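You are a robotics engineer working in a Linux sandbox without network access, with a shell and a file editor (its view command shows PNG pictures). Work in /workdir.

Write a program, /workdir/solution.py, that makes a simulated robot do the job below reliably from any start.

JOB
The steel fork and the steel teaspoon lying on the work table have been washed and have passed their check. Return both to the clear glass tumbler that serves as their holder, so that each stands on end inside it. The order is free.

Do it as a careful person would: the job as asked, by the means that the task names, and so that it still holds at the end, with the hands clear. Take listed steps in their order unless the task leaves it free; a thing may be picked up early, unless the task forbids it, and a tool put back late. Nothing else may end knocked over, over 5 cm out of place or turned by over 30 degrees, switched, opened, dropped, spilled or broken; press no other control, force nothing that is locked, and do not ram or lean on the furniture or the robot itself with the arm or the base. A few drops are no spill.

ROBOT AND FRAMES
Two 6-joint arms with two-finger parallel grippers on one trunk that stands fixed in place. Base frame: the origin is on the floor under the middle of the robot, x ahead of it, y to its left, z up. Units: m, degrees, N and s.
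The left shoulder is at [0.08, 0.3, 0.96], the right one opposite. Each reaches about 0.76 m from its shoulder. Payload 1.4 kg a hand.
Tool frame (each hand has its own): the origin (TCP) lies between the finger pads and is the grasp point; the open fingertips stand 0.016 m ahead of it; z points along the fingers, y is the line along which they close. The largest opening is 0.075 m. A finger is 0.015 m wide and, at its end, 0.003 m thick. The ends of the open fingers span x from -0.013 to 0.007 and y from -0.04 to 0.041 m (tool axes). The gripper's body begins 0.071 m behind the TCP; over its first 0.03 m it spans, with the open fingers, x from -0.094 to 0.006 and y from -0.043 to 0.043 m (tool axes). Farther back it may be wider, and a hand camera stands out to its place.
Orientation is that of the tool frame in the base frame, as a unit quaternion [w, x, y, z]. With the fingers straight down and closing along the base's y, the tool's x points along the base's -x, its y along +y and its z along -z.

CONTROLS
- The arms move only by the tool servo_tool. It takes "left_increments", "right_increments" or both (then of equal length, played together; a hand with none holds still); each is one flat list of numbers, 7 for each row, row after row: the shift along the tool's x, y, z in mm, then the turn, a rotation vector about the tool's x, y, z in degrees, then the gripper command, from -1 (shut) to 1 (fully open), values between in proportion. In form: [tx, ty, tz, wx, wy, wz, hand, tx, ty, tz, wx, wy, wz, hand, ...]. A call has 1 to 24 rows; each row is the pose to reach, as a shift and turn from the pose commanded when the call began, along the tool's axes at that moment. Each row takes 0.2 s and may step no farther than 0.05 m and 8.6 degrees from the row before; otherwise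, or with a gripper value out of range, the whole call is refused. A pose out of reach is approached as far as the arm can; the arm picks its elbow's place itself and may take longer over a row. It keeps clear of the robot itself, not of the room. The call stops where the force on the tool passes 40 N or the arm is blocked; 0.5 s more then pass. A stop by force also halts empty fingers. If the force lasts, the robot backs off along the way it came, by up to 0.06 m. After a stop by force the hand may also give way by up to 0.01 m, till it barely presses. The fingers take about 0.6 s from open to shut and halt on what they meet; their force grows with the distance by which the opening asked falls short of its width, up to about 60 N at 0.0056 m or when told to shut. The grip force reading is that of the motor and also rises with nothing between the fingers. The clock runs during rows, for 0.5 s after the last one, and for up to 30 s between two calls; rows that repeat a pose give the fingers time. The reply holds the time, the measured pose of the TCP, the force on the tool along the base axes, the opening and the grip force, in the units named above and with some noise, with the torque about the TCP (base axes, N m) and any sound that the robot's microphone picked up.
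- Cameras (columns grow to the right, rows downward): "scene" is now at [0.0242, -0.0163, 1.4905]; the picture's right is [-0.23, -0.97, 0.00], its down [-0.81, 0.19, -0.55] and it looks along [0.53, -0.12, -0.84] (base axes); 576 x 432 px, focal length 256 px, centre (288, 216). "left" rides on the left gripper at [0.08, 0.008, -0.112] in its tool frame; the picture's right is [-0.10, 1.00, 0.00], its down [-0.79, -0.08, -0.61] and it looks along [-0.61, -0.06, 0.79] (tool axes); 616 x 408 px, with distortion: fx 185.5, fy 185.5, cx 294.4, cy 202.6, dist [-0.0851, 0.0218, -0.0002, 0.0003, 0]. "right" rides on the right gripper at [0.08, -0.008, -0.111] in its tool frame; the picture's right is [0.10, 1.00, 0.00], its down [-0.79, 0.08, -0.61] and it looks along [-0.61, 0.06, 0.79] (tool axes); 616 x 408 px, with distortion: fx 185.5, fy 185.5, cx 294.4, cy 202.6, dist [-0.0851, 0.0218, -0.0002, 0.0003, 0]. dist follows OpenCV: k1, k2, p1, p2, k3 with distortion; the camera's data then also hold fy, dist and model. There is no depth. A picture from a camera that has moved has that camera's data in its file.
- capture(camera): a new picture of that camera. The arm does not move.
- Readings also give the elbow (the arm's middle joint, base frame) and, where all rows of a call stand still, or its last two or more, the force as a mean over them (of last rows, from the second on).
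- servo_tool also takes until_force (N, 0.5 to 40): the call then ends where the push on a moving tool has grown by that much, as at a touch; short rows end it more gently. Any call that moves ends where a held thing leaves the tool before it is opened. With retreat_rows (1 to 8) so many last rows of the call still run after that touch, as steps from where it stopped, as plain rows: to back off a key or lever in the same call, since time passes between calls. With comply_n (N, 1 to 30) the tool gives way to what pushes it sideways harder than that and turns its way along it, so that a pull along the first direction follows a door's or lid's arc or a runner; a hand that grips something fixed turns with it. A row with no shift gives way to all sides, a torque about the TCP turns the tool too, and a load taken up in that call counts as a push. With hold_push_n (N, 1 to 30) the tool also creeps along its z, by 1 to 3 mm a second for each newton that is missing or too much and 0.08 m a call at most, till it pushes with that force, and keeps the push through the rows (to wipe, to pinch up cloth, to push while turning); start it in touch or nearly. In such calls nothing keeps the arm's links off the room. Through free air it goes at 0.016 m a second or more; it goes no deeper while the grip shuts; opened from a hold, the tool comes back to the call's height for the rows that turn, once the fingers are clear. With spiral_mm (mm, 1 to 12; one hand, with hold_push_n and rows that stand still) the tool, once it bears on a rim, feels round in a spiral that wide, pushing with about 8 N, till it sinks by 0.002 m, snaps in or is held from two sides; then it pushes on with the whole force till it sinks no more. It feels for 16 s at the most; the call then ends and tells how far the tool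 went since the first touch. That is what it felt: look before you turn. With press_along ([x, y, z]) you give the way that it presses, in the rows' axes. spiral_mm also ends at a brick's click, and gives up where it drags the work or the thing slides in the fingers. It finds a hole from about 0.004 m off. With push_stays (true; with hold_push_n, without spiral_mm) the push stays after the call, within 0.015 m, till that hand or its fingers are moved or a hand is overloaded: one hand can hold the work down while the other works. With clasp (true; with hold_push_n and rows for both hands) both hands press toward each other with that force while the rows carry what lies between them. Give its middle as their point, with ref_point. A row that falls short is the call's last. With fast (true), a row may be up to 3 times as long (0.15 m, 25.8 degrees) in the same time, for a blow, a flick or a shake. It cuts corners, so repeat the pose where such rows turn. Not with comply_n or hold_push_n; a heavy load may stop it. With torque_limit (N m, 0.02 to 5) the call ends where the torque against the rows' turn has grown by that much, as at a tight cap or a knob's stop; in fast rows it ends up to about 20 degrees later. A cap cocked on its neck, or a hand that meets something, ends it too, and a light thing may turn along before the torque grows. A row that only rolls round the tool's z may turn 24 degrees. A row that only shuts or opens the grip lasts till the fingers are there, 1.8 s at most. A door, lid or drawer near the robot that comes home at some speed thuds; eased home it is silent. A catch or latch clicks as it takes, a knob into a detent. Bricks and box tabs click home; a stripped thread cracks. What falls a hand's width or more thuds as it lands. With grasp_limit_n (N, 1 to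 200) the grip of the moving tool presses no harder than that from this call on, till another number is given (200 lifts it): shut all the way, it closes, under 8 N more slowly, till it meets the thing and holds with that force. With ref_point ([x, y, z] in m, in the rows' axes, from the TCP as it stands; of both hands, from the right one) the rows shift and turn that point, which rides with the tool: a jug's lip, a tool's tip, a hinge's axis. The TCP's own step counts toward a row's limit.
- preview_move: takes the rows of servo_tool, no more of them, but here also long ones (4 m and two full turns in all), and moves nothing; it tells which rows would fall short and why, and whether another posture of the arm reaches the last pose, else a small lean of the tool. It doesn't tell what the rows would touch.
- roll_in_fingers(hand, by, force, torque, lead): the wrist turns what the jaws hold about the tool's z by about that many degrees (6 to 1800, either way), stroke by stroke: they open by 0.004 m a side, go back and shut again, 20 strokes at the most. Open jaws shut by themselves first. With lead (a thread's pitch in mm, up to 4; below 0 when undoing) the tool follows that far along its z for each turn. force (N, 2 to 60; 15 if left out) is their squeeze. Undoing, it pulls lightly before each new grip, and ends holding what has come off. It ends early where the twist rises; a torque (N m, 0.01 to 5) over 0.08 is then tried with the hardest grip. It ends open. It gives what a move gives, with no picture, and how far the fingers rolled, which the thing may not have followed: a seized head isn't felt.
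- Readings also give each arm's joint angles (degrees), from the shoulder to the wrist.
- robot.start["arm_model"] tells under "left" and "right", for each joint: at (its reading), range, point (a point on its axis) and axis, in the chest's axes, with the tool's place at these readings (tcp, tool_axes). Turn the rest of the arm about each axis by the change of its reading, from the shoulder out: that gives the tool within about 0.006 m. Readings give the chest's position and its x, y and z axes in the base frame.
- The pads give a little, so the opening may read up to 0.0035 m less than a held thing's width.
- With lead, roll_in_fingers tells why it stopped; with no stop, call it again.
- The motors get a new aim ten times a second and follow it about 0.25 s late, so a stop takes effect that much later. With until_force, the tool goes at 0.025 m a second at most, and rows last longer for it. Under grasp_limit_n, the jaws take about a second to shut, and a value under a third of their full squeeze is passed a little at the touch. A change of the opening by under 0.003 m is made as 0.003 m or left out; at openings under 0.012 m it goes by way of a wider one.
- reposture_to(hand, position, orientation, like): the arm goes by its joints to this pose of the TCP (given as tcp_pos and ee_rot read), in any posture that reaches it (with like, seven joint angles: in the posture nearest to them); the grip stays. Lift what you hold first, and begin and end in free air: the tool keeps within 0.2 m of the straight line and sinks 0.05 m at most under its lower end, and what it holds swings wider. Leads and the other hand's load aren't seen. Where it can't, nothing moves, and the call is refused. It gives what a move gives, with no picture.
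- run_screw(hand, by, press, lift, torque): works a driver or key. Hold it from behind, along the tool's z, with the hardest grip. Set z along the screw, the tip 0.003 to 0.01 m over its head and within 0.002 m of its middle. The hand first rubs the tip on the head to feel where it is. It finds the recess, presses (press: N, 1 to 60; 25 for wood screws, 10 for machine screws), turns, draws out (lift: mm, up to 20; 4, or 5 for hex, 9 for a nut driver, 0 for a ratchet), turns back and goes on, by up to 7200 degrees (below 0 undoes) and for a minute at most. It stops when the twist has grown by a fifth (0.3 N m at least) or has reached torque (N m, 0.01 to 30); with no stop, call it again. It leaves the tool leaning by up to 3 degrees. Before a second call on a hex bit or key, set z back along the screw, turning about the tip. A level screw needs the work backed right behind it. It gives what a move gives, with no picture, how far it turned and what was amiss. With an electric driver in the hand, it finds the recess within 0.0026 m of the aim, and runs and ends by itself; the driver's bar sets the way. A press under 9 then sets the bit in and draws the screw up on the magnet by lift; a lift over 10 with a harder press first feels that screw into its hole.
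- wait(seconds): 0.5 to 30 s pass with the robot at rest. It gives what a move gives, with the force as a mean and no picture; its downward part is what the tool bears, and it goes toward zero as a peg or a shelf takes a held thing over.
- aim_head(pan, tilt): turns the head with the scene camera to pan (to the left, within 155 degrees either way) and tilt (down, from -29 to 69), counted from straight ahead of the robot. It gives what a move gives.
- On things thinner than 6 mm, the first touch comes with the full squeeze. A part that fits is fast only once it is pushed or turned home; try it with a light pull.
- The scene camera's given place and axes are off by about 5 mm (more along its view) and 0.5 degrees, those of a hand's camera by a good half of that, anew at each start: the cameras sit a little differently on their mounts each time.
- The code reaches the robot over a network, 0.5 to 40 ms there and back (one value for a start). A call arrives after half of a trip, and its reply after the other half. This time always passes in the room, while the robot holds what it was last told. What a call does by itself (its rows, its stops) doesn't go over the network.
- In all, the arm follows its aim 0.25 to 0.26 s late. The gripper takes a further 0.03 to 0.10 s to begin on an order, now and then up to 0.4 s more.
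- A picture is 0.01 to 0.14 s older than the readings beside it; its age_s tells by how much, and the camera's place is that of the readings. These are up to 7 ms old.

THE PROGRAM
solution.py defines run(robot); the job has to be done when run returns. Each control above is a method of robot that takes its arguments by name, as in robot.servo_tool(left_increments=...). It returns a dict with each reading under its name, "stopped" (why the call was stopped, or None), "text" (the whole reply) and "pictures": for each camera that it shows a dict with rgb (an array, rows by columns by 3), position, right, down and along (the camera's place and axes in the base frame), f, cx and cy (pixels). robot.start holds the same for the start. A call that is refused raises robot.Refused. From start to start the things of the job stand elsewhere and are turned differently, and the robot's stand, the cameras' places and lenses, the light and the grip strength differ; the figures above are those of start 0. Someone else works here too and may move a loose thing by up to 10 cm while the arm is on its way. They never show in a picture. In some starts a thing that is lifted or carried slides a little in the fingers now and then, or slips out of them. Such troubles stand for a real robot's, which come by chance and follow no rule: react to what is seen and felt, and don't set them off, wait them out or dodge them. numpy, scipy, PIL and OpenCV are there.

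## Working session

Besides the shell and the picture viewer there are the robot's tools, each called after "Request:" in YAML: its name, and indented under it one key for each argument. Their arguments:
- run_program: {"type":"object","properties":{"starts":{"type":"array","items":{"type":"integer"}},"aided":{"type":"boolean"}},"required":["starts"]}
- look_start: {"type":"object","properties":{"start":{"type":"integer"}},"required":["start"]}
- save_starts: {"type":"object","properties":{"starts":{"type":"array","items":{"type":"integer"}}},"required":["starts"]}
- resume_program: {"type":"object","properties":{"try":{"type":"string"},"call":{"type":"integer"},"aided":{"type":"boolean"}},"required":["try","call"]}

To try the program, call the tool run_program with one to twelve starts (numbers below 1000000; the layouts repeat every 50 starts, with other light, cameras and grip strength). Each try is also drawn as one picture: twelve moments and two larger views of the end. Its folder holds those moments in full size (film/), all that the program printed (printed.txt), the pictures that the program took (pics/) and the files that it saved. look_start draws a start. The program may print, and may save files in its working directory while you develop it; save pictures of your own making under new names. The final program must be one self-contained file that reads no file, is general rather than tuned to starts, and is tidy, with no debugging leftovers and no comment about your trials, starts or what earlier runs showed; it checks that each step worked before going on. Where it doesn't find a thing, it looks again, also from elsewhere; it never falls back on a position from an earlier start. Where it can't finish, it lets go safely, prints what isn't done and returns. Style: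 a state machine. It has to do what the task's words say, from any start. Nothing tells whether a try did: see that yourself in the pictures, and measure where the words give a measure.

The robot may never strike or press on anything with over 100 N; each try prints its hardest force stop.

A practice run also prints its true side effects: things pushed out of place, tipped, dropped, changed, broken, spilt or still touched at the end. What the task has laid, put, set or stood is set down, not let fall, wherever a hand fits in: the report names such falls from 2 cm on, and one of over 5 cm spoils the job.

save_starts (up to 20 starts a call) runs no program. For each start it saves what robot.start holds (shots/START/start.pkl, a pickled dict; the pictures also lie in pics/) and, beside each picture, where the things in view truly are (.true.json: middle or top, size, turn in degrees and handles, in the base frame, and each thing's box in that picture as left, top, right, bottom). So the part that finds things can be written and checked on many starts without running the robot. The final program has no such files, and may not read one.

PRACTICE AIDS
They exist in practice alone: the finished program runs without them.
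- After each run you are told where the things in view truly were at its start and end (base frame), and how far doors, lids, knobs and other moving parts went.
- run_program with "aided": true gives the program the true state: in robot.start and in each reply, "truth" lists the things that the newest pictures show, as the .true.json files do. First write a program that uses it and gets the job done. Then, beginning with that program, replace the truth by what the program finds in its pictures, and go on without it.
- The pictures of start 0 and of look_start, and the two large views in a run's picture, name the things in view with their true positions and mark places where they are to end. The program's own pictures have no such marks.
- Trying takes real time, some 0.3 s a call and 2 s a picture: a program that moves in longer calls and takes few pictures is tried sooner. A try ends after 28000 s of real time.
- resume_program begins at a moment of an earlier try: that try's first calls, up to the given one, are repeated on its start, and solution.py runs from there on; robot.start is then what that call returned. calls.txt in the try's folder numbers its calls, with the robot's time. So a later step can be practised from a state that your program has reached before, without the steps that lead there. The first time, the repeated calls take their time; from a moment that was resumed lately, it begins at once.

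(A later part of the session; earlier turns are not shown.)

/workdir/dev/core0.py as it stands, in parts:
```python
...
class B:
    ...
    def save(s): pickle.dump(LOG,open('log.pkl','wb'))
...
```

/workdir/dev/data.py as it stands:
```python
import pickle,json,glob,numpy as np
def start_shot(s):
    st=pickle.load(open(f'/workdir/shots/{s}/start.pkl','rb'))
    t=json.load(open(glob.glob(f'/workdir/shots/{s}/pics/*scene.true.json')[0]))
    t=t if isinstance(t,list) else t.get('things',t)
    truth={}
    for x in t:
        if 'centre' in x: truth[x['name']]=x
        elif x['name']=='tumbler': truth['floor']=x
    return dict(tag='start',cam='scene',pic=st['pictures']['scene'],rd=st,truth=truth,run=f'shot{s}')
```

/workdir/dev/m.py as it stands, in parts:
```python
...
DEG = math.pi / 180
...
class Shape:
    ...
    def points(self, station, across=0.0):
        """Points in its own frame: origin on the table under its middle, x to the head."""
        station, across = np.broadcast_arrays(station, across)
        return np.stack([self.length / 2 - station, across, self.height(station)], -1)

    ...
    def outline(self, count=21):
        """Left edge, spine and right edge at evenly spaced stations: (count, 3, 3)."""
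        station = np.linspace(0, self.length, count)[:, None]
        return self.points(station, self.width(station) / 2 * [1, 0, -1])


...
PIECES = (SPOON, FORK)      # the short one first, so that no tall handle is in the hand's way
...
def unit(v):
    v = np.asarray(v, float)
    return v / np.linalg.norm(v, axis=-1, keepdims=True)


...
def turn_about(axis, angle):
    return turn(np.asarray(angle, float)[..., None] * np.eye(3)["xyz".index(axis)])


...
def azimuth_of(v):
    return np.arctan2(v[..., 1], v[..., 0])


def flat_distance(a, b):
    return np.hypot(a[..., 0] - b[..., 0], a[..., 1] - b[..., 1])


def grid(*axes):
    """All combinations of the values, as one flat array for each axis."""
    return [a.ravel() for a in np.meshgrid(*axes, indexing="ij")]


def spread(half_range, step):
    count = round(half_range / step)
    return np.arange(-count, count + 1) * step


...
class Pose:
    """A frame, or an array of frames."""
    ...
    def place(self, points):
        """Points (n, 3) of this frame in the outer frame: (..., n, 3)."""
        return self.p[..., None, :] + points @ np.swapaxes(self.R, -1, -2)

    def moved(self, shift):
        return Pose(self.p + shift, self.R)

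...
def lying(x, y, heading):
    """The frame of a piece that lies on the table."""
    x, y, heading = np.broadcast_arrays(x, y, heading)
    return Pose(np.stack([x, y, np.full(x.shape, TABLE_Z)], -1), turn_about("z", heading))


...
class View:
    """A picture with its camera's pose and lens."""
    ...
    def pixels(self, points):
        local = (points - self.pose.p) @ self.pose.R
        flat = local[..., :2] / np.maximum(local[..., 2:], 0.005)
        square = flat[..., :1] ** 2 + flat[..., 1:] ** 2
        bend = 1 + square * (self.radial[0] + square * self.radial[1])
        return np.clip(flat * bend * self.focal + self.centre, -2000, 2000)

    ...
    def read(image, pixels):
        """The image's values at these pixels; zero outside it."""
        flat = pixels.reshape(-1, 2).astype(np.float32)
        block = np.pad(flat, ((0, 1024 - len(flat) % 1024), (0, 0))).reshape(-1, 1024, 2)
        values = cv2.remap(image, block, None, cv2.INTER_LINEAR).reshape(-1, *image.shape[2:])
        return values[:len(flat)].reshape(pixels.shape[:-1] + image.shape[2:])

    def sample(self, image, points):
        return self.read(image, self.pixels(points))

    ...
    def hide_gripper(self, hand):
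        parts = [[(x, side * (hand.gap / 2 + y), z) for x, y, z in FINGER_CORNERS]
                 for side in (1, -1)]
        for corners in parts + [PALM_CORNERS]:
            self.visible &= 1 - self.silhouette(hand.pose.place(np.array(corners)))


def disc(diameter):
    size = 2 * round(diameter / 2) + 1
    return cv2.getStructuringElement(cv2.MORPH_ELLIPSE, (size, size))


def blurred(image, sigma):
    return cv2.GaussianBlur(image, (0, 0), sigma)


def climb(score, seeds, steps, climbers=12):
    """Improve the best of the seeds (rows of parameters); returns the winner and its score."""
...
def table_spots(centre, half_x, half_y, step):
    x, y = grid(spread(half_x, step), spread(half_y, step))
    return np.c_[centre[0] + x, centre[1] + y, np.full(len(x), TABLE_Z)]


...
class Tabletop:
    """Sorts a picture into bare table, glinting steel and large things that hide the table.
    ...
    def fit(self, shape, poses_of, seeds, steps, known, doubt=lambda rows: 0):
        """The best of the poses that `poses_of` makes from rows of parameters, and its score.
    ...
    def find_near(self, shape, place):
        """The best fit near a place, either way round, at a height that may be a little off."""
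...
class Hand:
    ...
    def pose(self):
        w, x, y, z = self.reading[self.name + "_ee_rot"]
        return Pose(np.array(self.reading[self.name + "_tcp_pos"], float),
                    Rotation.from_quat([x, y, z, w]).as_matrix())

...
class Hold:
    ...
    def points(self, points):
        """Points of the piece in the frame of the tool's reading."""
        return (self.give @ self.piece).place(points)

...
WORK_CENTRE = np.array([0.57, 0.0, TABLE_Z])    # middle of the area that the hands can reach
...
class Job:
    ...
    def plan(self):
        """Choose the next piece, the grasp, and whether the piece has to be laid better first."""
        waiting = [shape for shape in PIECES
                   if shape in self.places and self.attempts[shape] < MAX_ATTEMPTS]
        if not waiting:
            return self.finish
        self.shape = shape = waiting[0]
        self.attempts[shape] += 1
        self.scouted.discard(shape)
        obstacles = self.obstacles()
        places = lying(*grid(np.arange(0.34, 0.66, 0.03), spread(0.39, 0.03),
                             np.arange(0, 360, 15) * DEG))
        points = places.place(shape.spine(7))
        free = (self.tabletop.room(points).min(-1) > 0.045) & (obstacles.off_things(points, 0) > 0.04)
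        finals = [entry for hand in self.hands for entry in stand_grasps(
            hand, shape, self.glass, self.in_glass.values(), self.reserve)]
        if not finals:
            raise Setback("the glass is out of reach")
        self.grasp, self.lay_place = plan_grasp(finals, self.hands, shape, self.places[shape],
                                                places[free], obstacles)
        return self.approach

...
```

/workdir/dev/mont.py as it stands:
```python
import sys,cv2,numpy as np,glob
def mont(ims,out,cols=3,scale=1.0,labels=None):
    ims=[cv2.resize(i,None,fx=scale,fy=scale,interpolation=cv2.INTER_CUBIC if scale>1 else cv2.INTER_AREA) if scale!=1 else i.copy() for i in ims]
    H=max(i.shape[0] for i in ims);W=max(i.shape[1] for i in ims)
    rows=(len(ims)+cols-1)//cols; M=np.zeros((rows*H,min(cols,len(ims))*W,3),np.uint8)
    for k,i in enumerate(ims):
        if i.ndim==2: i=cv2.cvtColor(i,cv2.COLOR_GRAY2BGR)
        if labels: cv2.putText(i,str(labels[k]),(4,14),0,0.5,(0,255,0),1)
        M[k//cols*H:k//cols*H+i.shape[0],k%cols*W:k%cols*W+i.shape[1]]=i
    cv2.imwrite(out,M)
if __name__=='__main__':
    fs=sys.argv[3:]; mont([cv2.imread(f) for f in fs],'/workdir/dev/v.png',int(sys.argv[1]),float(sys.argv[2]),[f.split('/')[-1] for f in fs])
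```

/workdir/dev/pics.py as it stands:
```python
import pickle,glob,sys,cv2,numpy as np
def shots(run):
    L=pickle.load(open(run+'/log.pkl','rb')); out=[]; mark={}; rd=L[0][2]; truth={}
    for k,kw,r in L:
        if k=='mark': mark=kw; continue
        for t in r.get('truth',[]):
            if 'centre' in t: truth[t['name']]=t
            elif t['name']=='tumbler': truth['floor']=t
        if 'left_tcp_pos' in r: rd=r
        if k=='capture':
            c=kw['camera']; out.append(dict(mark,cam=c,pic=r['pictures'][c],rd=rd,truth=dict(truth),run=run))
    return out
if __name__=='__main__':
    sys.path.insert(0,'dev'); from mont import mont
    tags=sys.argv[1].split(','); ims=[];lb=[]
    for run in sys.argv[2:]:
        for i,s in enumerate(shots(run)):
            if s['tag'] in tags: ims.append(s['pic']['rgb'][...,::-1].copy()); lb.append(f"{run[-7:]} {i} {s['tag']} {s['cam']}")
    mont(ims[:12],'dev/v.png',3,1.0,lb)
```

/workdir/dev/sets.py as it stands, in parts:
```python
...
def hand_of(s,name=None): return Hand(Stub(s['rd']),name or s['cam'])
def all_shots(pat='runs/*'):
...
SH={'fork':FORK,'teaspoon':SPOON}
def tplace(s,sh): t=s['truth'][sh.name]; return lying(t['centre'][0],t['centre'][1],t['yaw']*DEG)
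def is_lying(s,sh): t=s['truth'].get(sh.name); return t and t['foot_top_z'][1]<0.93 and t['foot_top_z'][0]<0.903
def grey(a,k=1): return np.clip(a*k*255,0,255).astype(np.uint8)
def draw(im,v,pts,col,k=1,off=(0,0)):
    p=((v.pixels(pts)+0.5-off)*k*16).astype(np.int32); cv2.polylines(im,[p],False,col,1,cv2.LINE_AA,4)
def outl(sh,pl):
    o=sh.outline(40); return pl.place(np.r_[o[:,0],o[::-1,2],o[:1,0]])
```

View /workdir/runs/019_start65/film.png

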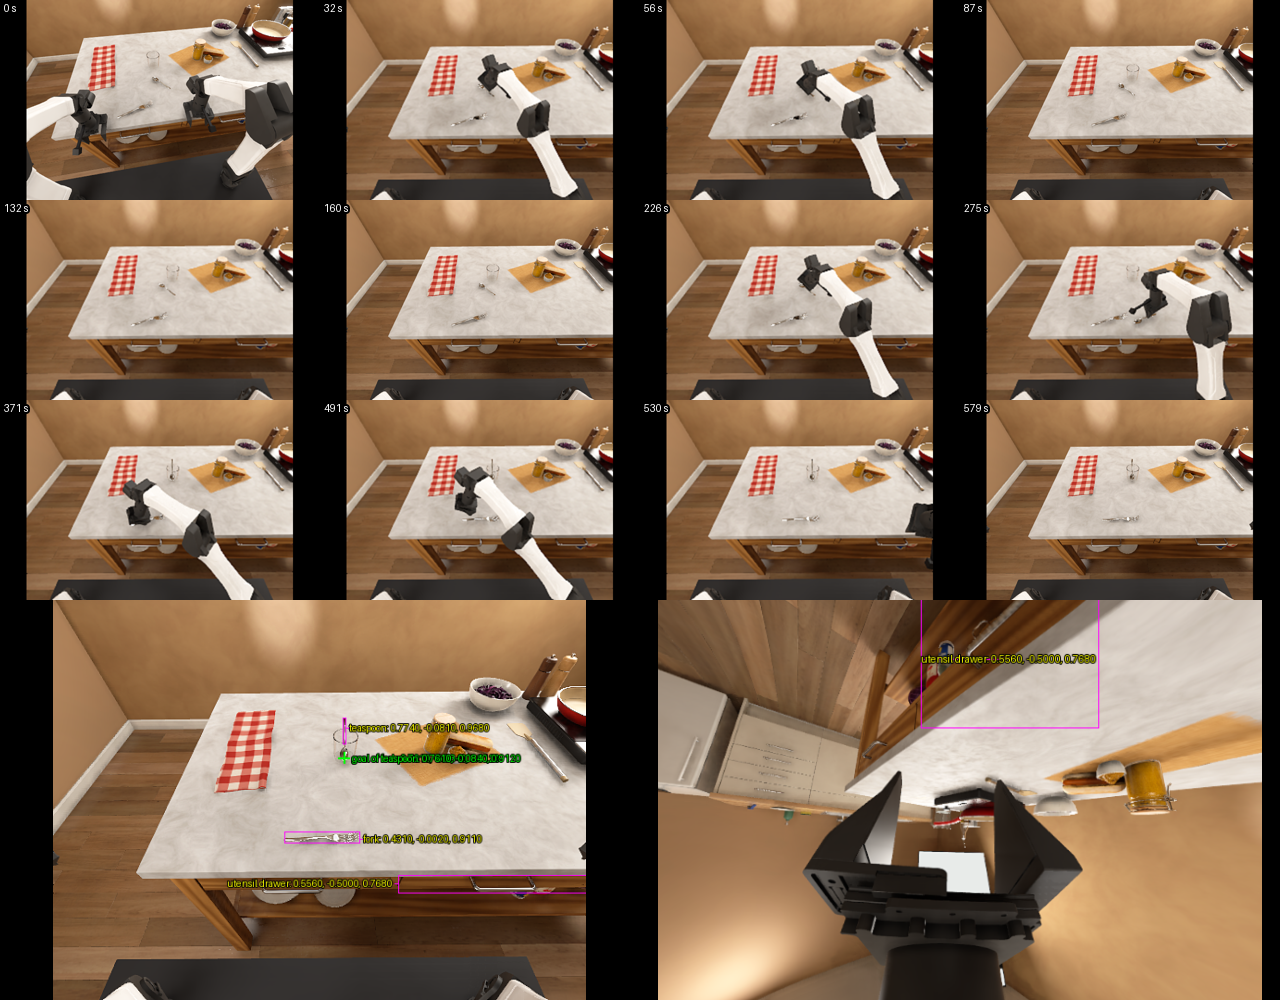

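```bash
cd /workdir && ls dev | tr '\n' ' '; ls runs/019_start65 runs/019_start65/pics | head -30; cat dev/sets.py
```

```text
aided_job.py base.py build.sh cam.py core0.py data.py e1.py e2.py e3.py e4.py e5.py e6.py harness.py ins.py kin.py lib.py m.py mk.sh mont.py pics.py sets.py sheet0.png sheet1.png sheet2.png sheet3.png sheet4.png show.py slide.py spy.py spy2.py summ.py t1.py t10.py t11.py t12.py t13.py t14.py t15.py t16.py t17.py t18.py t19.py t2.py t20.py t21.py t22.py t23.py t3.py t4.py t5.py t6.py t7.py t8.py t9.py v.png v1.png runs/019_start65:
calls.txt
calls_log.txt
film
film.png
log.pkl
pics
printed.txt
solution.py
trace.txt

runs/019_start65/pics:
000_left.json
000_left.png
000_right.json
000_right.png
000_scene.json
000_scene.png
007_scene.json
007_scene.png
010_right.json
010_right.png
014_scene.json
014_scene.png
018_right.json
018_right.png
021_right.json
021_right.png
023_right.json
023_right.png
import sys,glob,pickle,os; sys.path.insert(0,'/workdir/dev')
from pics import shots
from data import start_shot
from mont import mont
from m import *
np.set_printoptions(precision=4,suppress=True,linewidth=200)
class Stub:
    def __init__(s,rd): s.start=rd
def hand_of(s,name=None): return Hand(Stub(s['rd']),name or s['cam'])
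def all_shots(pat='runs/*'):
    out=[]
    for run in sorted(glob.glob('/workdir/'+pat)):
        if os.path.exists(run+'/log.pkl'):
            try: S=shots(run)
            except Exception as e: continue
            for i,x in enumerate(S):
                if 'tag' in x: x['id']=f"{run.split('/')[-1].replace('_start','s')}:{i}"; out.append(x)
    return out
def starts():
    out=[start_shot(s) for s in range(50)]
    for x in out: x['id']=x['run']
    return out
SH={'fork':FORK,'teaspoon':SPOON}
def tplace(s,sh): t=s['truth'][sh.name]; return lying(t['centre'][0],t['centre'][1],t['yaw']*DEG)
def is_lying(s,sh): t=s['truth'].get(sh.name); return t and t['foot_top_z'][1]<0.93 and t['foot_top_z'][0]<0.903
def grey(a,k=1): return np.clip(a*k*255,0,255).astype(np.uint8)
def draw(im,v,pts,col,k=1,off=(0,0)):
    p=((v.pixels(pts)+0.5-off)*k*16).astype(np.int32); cv2.polylines(im,[p],False,col,1,cv2.LINE_AA,4)
def outl(sh,pl):
    o=sh.outline(40); return pl.place(np.r_[o[:,0],o[::-1,2],o[:1,0]])
```

```bash
cd /workdir/dev && cat pics.py mont.py; cat > t24.py <<'P'
from sets import *
S=[s for s in all_shots(sys.argv[1]) if s['tag'] in('approach','pinch')]
sel=[int(a) for a in sys.argv[2].split(',')]
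print([(i,s['tag'][0],s['shape'][0],s['cam'][0]) for i,s in enumerate(S)])
ims=[]
for i in sel:
    s=S[i]; v=View(s['pic']); h=hand_of(s); v.hide_gripper(h); sh=SH[s['shape']]
    tp=tplace(s,sh); T=Tabletop(v,tp.p,0.06); pl,sc=T.find_near(sh,tp)
    im=s['pic']['rgb'].copy(); draw(im,v,outl(sh,pl),(0,255,0))
    st=np.stack([grey(T.steel),grey(T.steel*T.table),grey(T.steel*T.table)+0],-1); st[...,2]|=(1-v.visible)*120
    draw(st,v,outl(sh,pl),(0,255,0))
    cv2.putText(im,f"{i} {s['tag']} {sc:.2f}",(110,20),0,0.6,(255,0,0),2)
    ims+= [im[:,100:500],st[:,100:500]]
rows=[np.hstack(ims[k:k+4]) for k in range(0,len(ims),4)]
cv2.imwrite('v.png',np.vstack(rows)[...,::-1])
P
python t24.py runs/019_start65 1,2,5,4
```

```text
import pickle,glob,sys,cv2,numpy as np
def shots(run):
    L=pickle.load(open(run+'/log.pkl','rb')); out=[]; mark={}; rd=L[0][2]; truth={}
    for k,kw,r in L:
        if k=='mark': mark=kw; continue
        for t in r.get('truth',[]):
            if 'centre' in t: truth[t['name']]=t
            elif t['name']=='tumbler': truth['floor']=t
        if 'left_tcp_pos' in r: rd=r
        if k=='capture':
            c=kw['camera']; out.append(dict(mark,cam=c,pic=r['pictures'][c],rd=rd,truth=dict(truth),run=run))
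    return out
if __name__=='__main__':
    sys.path.insert(0,'dev'); from mont import mont
    tags=sys.argv[1].split(','); ims=[];lb=[]
    for run in sys.argv[2:]:
        for i,s in enumerate(shots(run)):
            if s['tag'] in tags: ims.append(s['pic']['rgb'][...,::-1].copy()); lb.append(f"{run[-7:]} {i} {s['tag']} {s['cam']}")
    mont(ims[:12],'dev/v.png',3,1.0,lb)
import sys,cv2,numpy as np,glob
def mont(ims,out,cols=3,scale=1.0,labels=None):
    ims=[cv2.resize(i,None,fx=scale,fy=scale,interpolation=cv2.INTER_CUBIC if scale>1 else cv2.INTER_AREA) if scale!=1 else i.copy() for i in ims]
    H=max(i.shape[0] for i in ims);W=max(i.shape[1] for i in ims)
    rows=(len(ims)+cols-1)//cols; M=np.zeros((rows*H,min(cols,len(ims))*W,3),np.uint8)
    for k,i in enumerate(ims):
        if i.ndim==2: i=cv2.cvtColor(i,cv2.COLOR_GRAY2BGR)
        if labels: cv2.putText(i,str(labels[k]),(4,14),0,0.5,(0,255,0),1)
        M[k//cols*H:k//cols*H+i.shape[0],k%cols*W:k%cols*W+i.shape[1]]=i
    cv2.imwrite(out,M)
if __name__=='__main__':
    fs=sys.argv[3:]; mont([cv2.imread(f) for f in fs],'/workdir/dev/v.png',int(sys.argv[1]),float(sys.argv[2]),[f.split('/')[-1] for f in fs])
[(0, 'a', 't', 'r'), (1, 'a', 't', 'r'), (2, 'a', 't', 'r'), (3, 'a', 't', 'r'), (4, 'p', 't', 'r'), (5, 'p', 't', 'r'), (6, 'a', 't', 'r'), (7, 'a', 't', 'r'), (8, 'a', 't', 'r'), (9, 'a', 't', 'r'), (10, 'a', 't', 'r'), (11, 'p', 't', 'r'), (12, 'p', 't', 'r'), (13, 'a', 't', 'r'), (14, 'a', 't', 'r'), (15, 'a', 't', 'r'), (16, 'a', 't', 'r'), (17, 'a', 't', 'r'), (18, 'a', 't', 'r'), (19, 'a', 't', 'r'), (20, 'a', 't', 'r'), (21, 'a', 't', 'r'), (22, 'p', 't', 'r'), (23, 'p', 't', 'r'), (24, 'a', 't', 'r'), (25, 'a', 't', 'r'), (26, 'p', 't', 'r'), (27, 'p', 't', 'r'), (28, 'a', 't', 'r'), (29, 'p', 't',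 'r'), (30, 'a', 'f', 'r'), (31, 'p', 'f', 'r'), (32, 'a', 'f', 'l'), (33, 'a', 'f', 'r'), (34, 'p', 'f', 'r'), (35, 'a', 'f', 'l'), (36, 'p', 'f', 'l'), (37, 'a', 'f', 'r'), (38, 'p', 'f', 'r'), (39, 'a', 'f', 'r'), (40, 'p', 'f', 'r'), (41, 'a', 'f', 'r'), (42, 'p', 'f', 'r'), (43, 'a', 'f', 'r'), (44, 'p', 'f', 'r')]
```

```bash
cd /workdir/dev && python t24.py runs/019_start65 1,3,4,37,38,42 >/dev/null
```

```text
(no output)
```

View /workdir/dev/v.png

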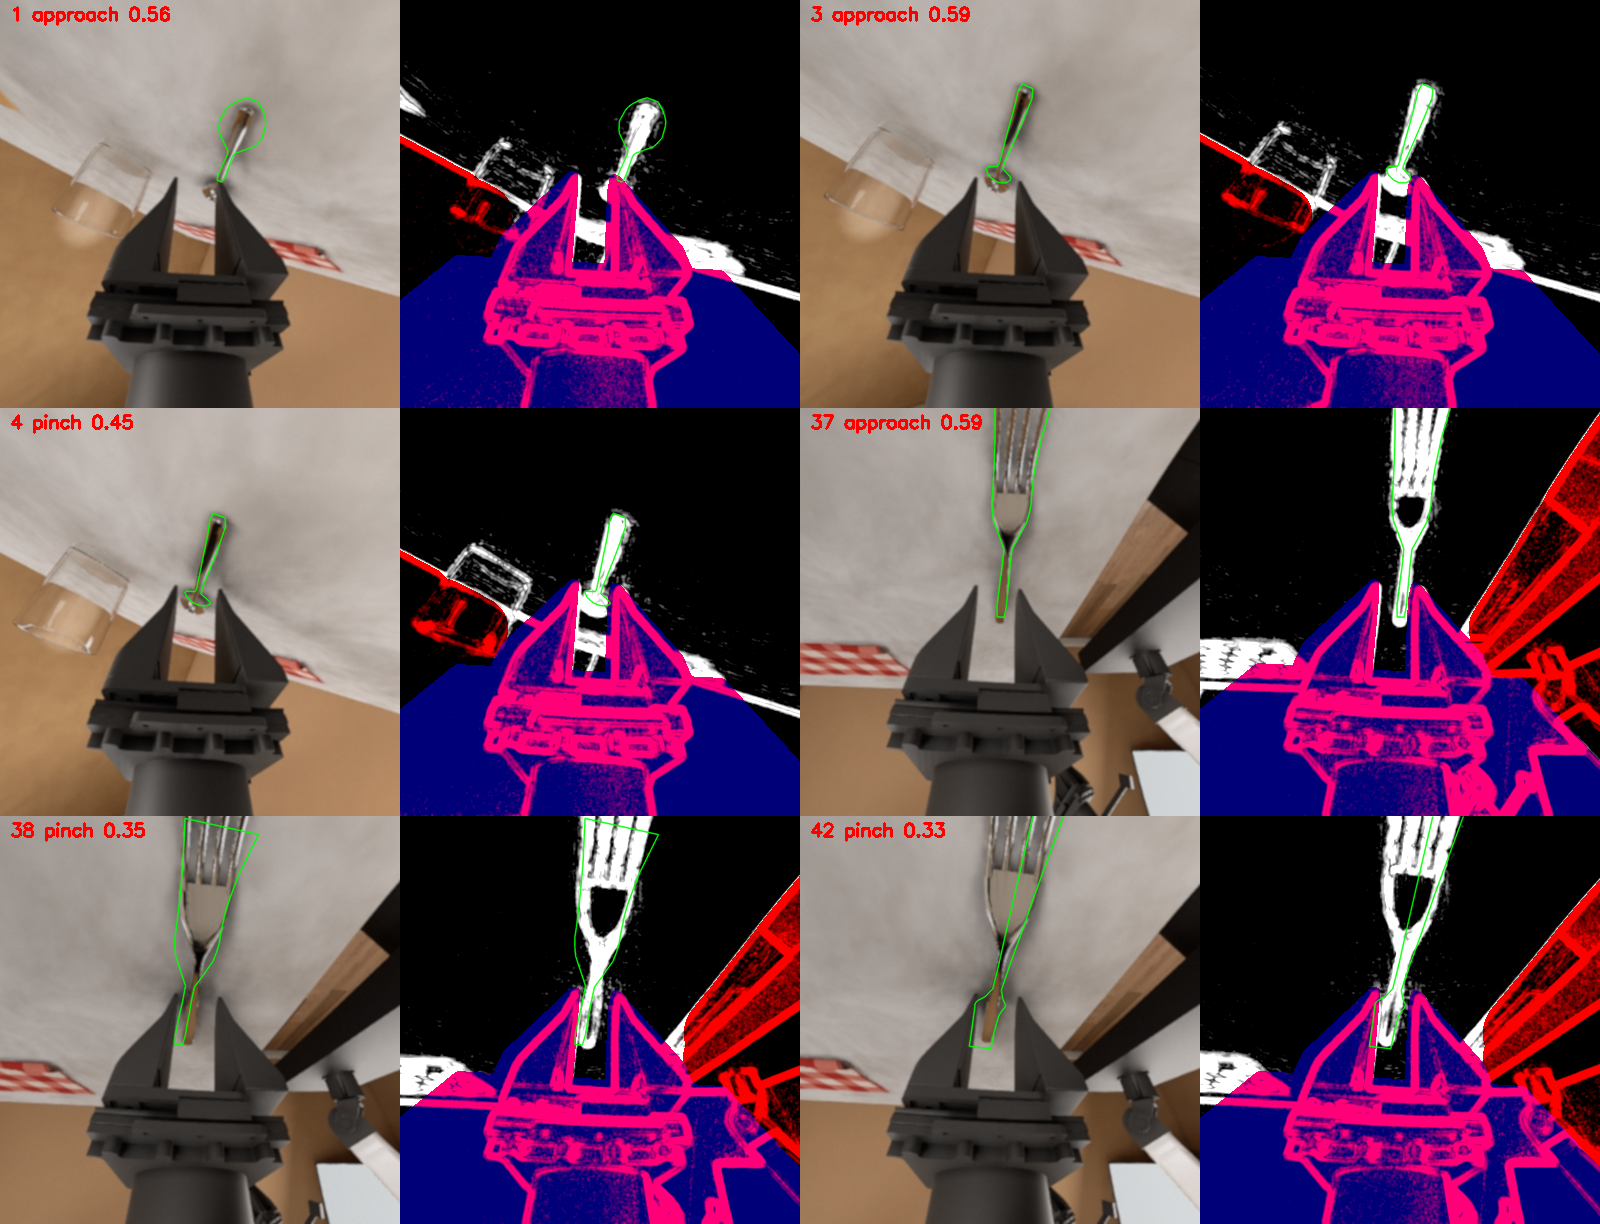

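```bash
cd /workdir/dev && cat > t25.py <<'P'
# cache of close-ups
from sets import *
S=[s for s in all_shots('runs/*') if s['tag'] in('approach','pinch') and 'places' in s and s.get('shape') in s['places']]
out=[]
for s in S:
    sh=SH[s['shape']]
    if not is_lying(s,sh): continue
    p,R=s['places'][s['shape']]
    out.append(dict(id=s['id'],tag=s['tag'],shape=s['shape'],cam=s['cam'],pic=s['pic'],rd={k:v for k,v in s['rd'].items() if k not in('pictures','text','truth')},truth=s['truth'],exp=(p,R),run=s['run']))
pickle.dump(out,open('close.pkl','wb')); print(len(out),len({s['run'] for s in out}))
for r in sorted({(s['run'],s['cam']) for s in out}):
    s=[s for s in out if (s['run'],s['cam'])==r][0]
    v=View(s['pic']); v.hide_gripper(hand_of(s)); light=np.log(v.rgb)
    d=blurred(np.abs(blurred(light,0.7)-blurred(light,1.4)).max(-1),0.8)
    sp=table_spots(tplace(s,SH[s['shape']]).p,0.06,0.06,0.01); sp=sp[v.sample(v.visible,sp)>0]
    print(r[0][-10:],r[1][0],f"{np.median(v.sample(d,sp)):.4f}",end=' | ')
P
python t25.py
```

```text
238 26
14_start50 l 0.0043 | 14_start50 r 0.0041 | 14_start57 l 0.0043 | 14_start57 r 0.0026 | 15_start53 l 0.0026 | 15_start53 r 0.0028 | 15_start55 l 0.0030 | 15_start55 r 0.0024 | 15_start58 l 0.0038 | 15_start58 r 0.0062 | 15_start70 l 0.0064 | 15_start70 r 0.0030 | 15_start78 r 0.0019 | 15_start86 l 0.0020 | 15_start86 r 0.0036 | 18_start50 r 0.0034 | 18_start55 r 0.0027 | 18_start58 l 0.0037 | 18_start58 r 0.0060 | 18_start80 l 0.0040 | 18_start80 r 0.0019 | 18_start86 l 0.0019 | 18_start86 r 0.0036 | 18_start91 l 0.0031 | 18_start91 r 0.0057 | 19_start51 l 0.0059 | 19_start51 r 0.0031 | 19_start52 l 0.0027 | 19_start52 r 0.0023 | 19_start54 l 0.0027 | 19_start54 r 0.0021 | 19_start56 l 0.0036 | 19_start56 r 0.0056 | 19_start59 l 0.0033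 | 19_start59 r 0.0048 | 19_start60 l 0.0035 | 19_start60 r 0.0040 | 19_start61 l 0.0049 | 19_start61 r 0.0032 | 19_start62 l 0.0031 | 19_start62 r 0.0036 | 19_start63 l 0.0045 | 19_start63 r 0.0022 | 19_start64 l 0.0048 | 19_start64 r 0.0057 | 19_start65 l 0.0030 | 19_start65 r 0.0022 | 19_start66 l 0.0028 | 19_start66 r 0.0084 | 
```

```bash
cd /workdir/dev && cat > t26.py <<'P'
from sets import *
import time
from multiprocessing import Pool
cv2.setNumThreads(1)
D=pickle.load(open('close.pkl','rb'))
def prep(s):
    v=View(s['pic']); v.hide_gripper(hand_of(s)); sh=SH[s['shape']]; exp=Pose(*s['exp'])
    return v,sh,exp,Tabletop(v,exp.p,0.06)
def detail_of(v):
    light=np.log(v.rgb); return blurred(np.abs(blurred(light,0.7)-blurred(light,1.4)).max(-1),0.8)+0.001
def A(s):
    v,sh,exp,T=prep(s); return T.find_near(sh,exp),T
def mkB(frac,size,rng,fill):
    def B(s):
        v,sh,exp,T=prep(s); d=detail_of(v)
        sp=table_spots(exp.p,0.06,0.06,0.01); sp=sp[v.sample(v.visible,sp)>0]; grain=np.median(v.sample(d,sp))
        fl=np.maximum(1.6*grain,frac*cv2.dilate(d,disc(size)))
        T.steel=np.clip(np.log(d/fl)/rng,0,1).astype(np.float32)
        if fill:
            n,lab,st,_=cv2.connectedComponentsWithStats(((T.steel<0.5)|(v.visible==0)).astype(np.uint8),connectivity=4)
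            T.steel=np.maximum(T.steel,((st[:,cv2.CC_STAT_AREA]<(0.03*T.scale)**2)[lab])).astype(np.float32)
        return T.find_near(sh,exp),T
    return B
def errs(s,pl):
    sh=SH[s['shape']]; tp=tplace(s,sh); e=(pl.p-tp.p)@tp.R
    return np.r_[e*1000,azimuth_of(pl.R[:,0]@tp.R)/DEG]
def present(s):
    tp=tplace(s,SH[s['shape']]); return flat_distance(tp.p,s['exp'][0])<0.03
V={'A':A,'B1':mkB(0.2,12,0.9,0),'B2':mkB(0.2,12,0.9,1),'B3':mkB(0.12,12,1.2,1),'B4':mkB(0.3,10,0.6,1)}
def job(a):
    (pl,sc),T=V[a[0]](D[a[1]]); return np.r_[sc,errs(D[a[1]],pl)]
def report(name,R):
    P=np.array([present(s) for s in D]); r=R[P]; flip=np.abs(r[:,4])>90; ok=~flip
    pairs=[(i-1,i) for i in range(1,len(D)) if D[i]['tag']=='pinch' and D[i-1]['run']==D[i]['run'] and P[i] and P[i-1]]
    dd=np.array([R[j,1:3]-R[i,1:3] for i,j in pairs])
    absent=np.array([flat_distance(tplace(s,SH[s['shape']]).p,s['exp'][0])>0.06 for s in D])
    print(name,'n',P.sum(),'flips',flip.sum(),'score p0,2,10,50',np.percentile(r[:,0],[0,2,10,50]).round(2),'|along| 50,90,100',np.percentile(np.abs(r[ok,1]),[50,90,100]).round(0),'|across|',np.percentile(np.abs(r[ok,2]),[50,90,100]).round(0),
      'rise',np.percentile(r[ok,3],[0,50,100]).round(0),'pair d',np.percentile(np.abs(dd),[50,90,100],axis=0).T.round(1).tolist(),'absent',[(round(x[0],2),int(np.hypot(*x[1:3]))) for x in R[absent]],flush=True)
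def go(names):
    for name in names:
        with Pool(2) as p: R=np.array(p.map(job,[(name,i) for i in range(len(D))],8))
        np.save(f'res_{name}.npy',R); report(name,R)
if __name__=='__main__': go(sys.argv[1].split(','))
P
time python t26.py A,B1,B2,B3,B4
```

```text
A n 218 flips 11 score p0,2,10,50 [0.25 0.35 0.45 0.64] |along| 50,90,100 [ 4. 11. 78.] |across| [ 3.  7. 15.] rise [-11.   3.  16.] pair d [[1.7, 6.0, 64.3], [1.1, 2.6, 4.5]] absent [(np.float64(0.09), 26), (np.float64(0.01), 59), (np.float64(-0.06), 132), (np.float64(0.5), 36), (np.float64(0.28), 10), (np.float64(0.18), 34), (np.float64(0.36), 21), (np.float64(0.25), 43), (np.float64(0.15), 106), (np.float64(0.47), 25), (np.float64(0.2), 49), (np.float64(0.26), 18)]
B1 n 218 flips 21 score p0,2,10,50 [0.22 0.29 0.37 0.5 ] |along| 50,90,100 [ 4. 14. 67.] |across| [ 3.  7. 17.] rise [-14.  -1.   9.] pair d [[2.0, 7.5, 79.6], [1.1, 2.5, 15.5]] absent [(np.float64(0.04), 22), (np.float64(0.04), 45), (np.float64(-0.08), 131), (np.float64(0.45), 31), (np.float64(0.11), 18), (np.float64(0.01), 42), (np.float64(0.26), 19), (np.float64(0.21), 41), (np.float64(0.1), 110), (np.float64(0.41), 26), (np.float64(0.03), 32), (np.float64(0.16), 18)]
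B2 n 218 flips 19 score p0,2,10,50 [0.21 0.32 0.39 0.56] |along| 50,90,100 [ 5. 13. 77.] |across| [ 3.  8. 17.] rise [-14.  -1.  14.] pair d [[2.3, 9.9, 77.4], [1.0, 2.8, 15.7]] absent [(np.float64(0.06), 22), (np.float64(0.03), 43), (np.float64(-0.08), 131), (np.float64(0.5), 24), (np.float64(0.14), 13), (np.float64(0.0), 38), (np.float64(0.28), 19), (np.float64(0.21), 41), (np.float64(0.1), 110), (np.float64(0.44), 25), (np.float64(0.03), 32), (np.float64(0.14), 24)]
B3 n 218 flips 16 score p0,2,10,50 [0.28 0.38 0.49 0.66] |along| 50,90,100 [ 4. 11. 21.] |across| [ 3.  7. 17.] rise [-11.   1.  13.] pair d [[2.0, 7.0, 23.3], [1.1, 2.7, 5.9]] absent [(np.float64(0.07), 22), (np.float64(0.05), 41), (np.float64(-0.05), 132), (np.float64(0.56), 37), (np.float64(0.18), 13), (np.float64(0.04), 43), (np.float64(0.35), 21), (np.float64(0.21), 41), (np.float64(0.12), 109), (np.float64(0.49), 25), (np.float64(0.07), 23), (np.float64(0.22), 19)]
B4 n 218 flips 22 score p0,2,10,50 [0.16 0.24 0.32 0.45] |along| 50,90,100 [ 5. 14. 63.] |across| [ 3.  7. 17.] rise [-14.  -2.   9.] pair d [[2.6, 12.1, 81.9], [1.2, 2.9, 9.1]] absent [(np.float64(0.06), 17), (np.float64(-0.01), 32), (np.float64(-0.11), 132), (np.float64(0.43), 24), (np.float64(0.09), 15), (np.float64(-0.05), 38), (np.float64(0.15), 25), (np.float64(0.17), 42), (np.float64(0.07), 110), (np.float64(0.39), 26), (np.float64(0.01), 33), (np.float64(0.1), 23)]
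real	4m30.813s
user	7m39.914s
sys	1m11.951s
```

```bash
cd /workdir/dev && cat > t27.py <<'P'
import t26
from t26 import *
def edge_fit(T,shape,place,w=1.5,g=0.08,out=5.0,mix=0.0,sig=0.7,outw=1.0):
    v=T.view; light=blurred(np.log(v.rgb),sig); known=T.table.astype(np.float32)
    def poses_of(rows):
        along, across, twist, rise = rows.T
        poses = place @ Pose(np.c_[along, across, 0 * along], turn_about("z", twist))
        sight = v.pose.p - poses.p
        return poses.moved(sight * (rise / sight[:, 2])[:, None])
    o=shape.outline(round(shape.length/0.005)); 
    ring_=np.r_[o[:,0],o[-1:,1],o[-1:,1],o[::-1,2],o[:1,1],o[:1,1]]
    gx,gy=[cv2.Sobel(light,-1,*d,scale=1/8)*known[...,None] for d in((1,0),(0,1))]
    tens=np.stack([(gx*gx).mean(-1),(gx*gy).mean(-1),(gy*gy).mean(-1)],-1)
    def score(rows):
        px=v.pixels(poses_of(rows).place(ring_))
        t=np.roll(px,1,-2)-np.roll(px,-1,-2); n=unit(t[...,::-1]*[1,-1]+1e-9)
        q=np.stack([n[...,0]**2,2*n[...,0]*n[...,1],n[...,1]**2],-1)
        def e(off): return np.tanh(np.sqrt(np.maximum((v.read(tens,px+off*n)*q).sum(-1),0))/g)
        return e(0).mean(-1)-outw*e(SGN*out).mean(-1)-(rows[:,3]/0.06)**2
    spine=shape.points(np.linspace(0.006,shape.length-0.006,10))
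    twists = np.r_[spread(15, 3), 180 + spread(15, 3)] * DEG
    seeds = np.transpose(grid(spread(0.048, 0.006), spread(0.045, 0.003), twists, [0.0]))
    al=v.sample(cv2.dilate(T.steel*T.table,disc(0.004*T.scale)),poses_of(seeds).place(spine)).mean(-1)
    best,val=climb(score,seeds[np.argsort(-al)[:4000]],[0.002,0.001,0.8*DEG,0.004],climbers=20)
    return poses_of(best[None])[0],val
SGN=float(os.environ.get('SGN',1))
def mkC(**k):
    def C(s):
        v,sh,exp,T=prep(s); return edge_fit(T,sh,exp,**k),T
    return C
V.update(C1=mkC(g=0.04,out=4.5),C2=mkC(g=0.02,out=5.5),C3=mkC(g=0.04,out=4.5,outw=0.6))
if __name__=='__main__':
    if sys.argv[1]=='one':
        for i in (0,50,200,230): t=time.time(); print(job(('C1',i)).round(2),time.time()-t)
    else: go(sys.argv[1].split(','))
P
python t27.py one; SGN=-1 python t27.py one
```

```text
[   0.3   -27.2     2.28   -8.   -179.28] 0.40727949142456055
[ 0.53 -2.24  2.89 -2.    1.1 ] 0.4657306671142578
[   0.34   74.44   -9.09   -2.   -176.8 ] 0.37651562690734863
[ 0.35 28.12  5.23  5.    1.07] 0.4363284111022949
[   0.23  -21.16   -7.63    1.   -177.08] 0.43701767921447754
[ 0.35  0.2   3.9  -4.    0.3 ] 0.520535945892334
[   0.18   40.16    0.28    9.   -177.6 ] 0.41385865211486816
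[  0.24  46.48 -14.51   3.     6.47] 0.4135746955871582
```

```bash
cd /workdir/dev && cat > t28.py <<'P'
from t27 import *
def show(names,idx,k=2):
    ims=[]
    for i in idx:
        s=D[i]; sh=SH[s['shape']]
        for name in names:
            (pl,sc),T=V[name](s); v=T.view
            x0,x1=205,405
            im=cv2.resize(s['pic']['rgb'][:260,x0:x1],None,fx=k,fy=k,interpolation=cv2.INTER_CUBIC); draw(im,v,outl(sh,pl),(0,255,0),k,(x0,0))
            cv2.putText(im,f"{i} {name} {sc:.2f}",(5,20),0,0.6,(255,0,0),2); ims.append(im)
    mont([i[...,::-1] for i in ims],'v.png',4)
if __name__=='__main__': show(sys.argv[1].split(','),[int(a) for a in sys.argv[2].split(',')])
P
python t28.py B3,C1 0,50,200,230
```

```text
(no output)
```

View /workdir/dev/v.png

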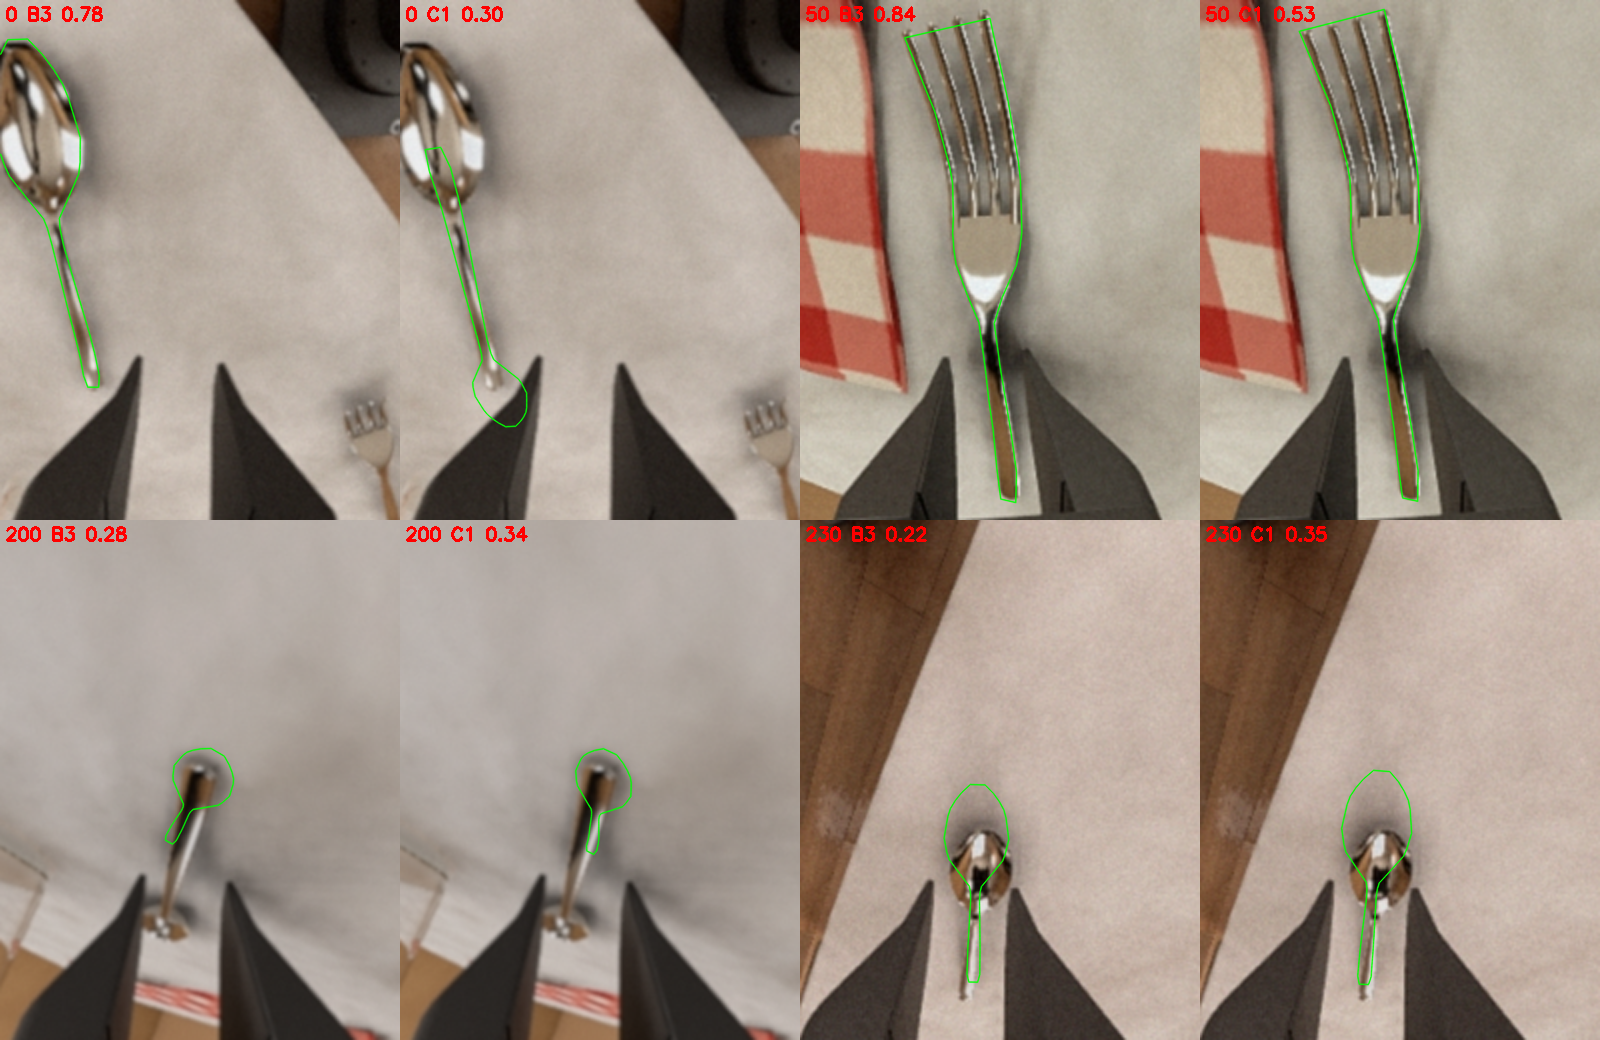

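```bash
cd /workdir && python - <<'P'
import re,glob
rows=[]
for f in sorted(glob.glob('runs/01[4-9]*/trace.txt')):
    cam=None
    for l in open(f):
        m=re.match(r'\s+look (\w+)',l)
        if m: cam=m[1]
        m=re.match(r'\s+find_lying (\w+) (\S+) at .* hd (\S+) err \[(.*)\] yaw (\S+) tilt (\S+)',l)
        if m:
            e=[int(x) for x in m[4].split()]
            if abs(e[0])<35 and abs(e[1])<35 and abs(e[2])<10:
                d=(float(m[3])-float(m[5])+180)%360-180
                rows.append((f,cam,m[1],float(m[2]),d,e,m[6]))
print(len(rows))
for r in rows:
    if abs(r[4])>8 or r[3]<0.55: print(r)
P
cd dev; cat > t29.py <<'P'
from sets import *
from multiprocessing import Pool
cv2.setNumThreads(1)
def job(s):
    v=View(s['pic']); T=Tabletop(v,WORK_CENTRE,0.15); out=[]
    for sh in PIECES:
        if not is_lying(s,sh): continue
        tp=tplace(s,sh); r=[]
        for flip in (0,180):
            x,y,h=grid(spread(0.03,0.003),spread(0.03,0.003),(flip+spread(12,3))*DEG)
            pl,sc=T.fit(sh,lambda rows: lying(*rows.T),np.c_[x+tp.p[0],y+tp.p[1],h+azimuth_of(tp.R[:,0])],[0.002,0.002,1.5*DEG],T.table); r.append(sc)
        out.append((round(r[0]-r[1],2),round(r[0],2),sh.name,s['id']))
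    return out
S=[s for s in all_shots('runs/01[4-9]*') if s['tag']=='survey']
with Pool(2) as p: R=sorted(x for o in p.map(job,S,8) for x in o)
print(len(R)); print(*R[:12],sep='\n'); print(np.percentile([r[0] for r in R],[5,25,50]))
P
python t29.py
```

```text
214
('runs/018_start91/trace.txt', 'scene', 'teaspoon', 0.54, 2.0, [1, 5, 0], '0')
('runs/019_start65/trace.txt', 'scene', 'teaspoon', 0.53, 1.0, [10, -1, 0], '0')
('runs/019_start65/trace.txt', 'scene', 'teaspoon', 0.53, 1.0, [10, -1, 0], '0')
160
(np.float32(0.13), np.float32(0.61), 'fork', '015s70:10')
(np.float32(0.13), np.float32(0.61), 'fork', '015s70:2')
(np.float32(0.13), np.float32(0.62), 'fork', '015s70:5')
(np.float32(0.14), np.float32(0.61), 'fork', '015s70:0')
(np.float32(0.19), np.float32(0.55), 'teaspoon', '018s91:3')
(np.float32(0.2), np.float32(0.56), 'teaspoon', '015s78:3')
(np.float32(0.2), np.float32(0.66), 'teaspoon', '014s50:5')
(np.float32(0.21), np.float32(0.74), 'fork', '018s80:5')
(np.float32(0.21), np.float32(0.77), 'fork', '018s80:8')
(np.float32(0.22), np.float32(0.74), 'fork', '018s80:0')
(np.float32(0.23), np.float32(0.58), 'teaspoon', '015s78:0')
(np.float32(0.23), np.float32(0.74), 'fork', '019s66:11')
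[0.21 0.26 0.32]
```

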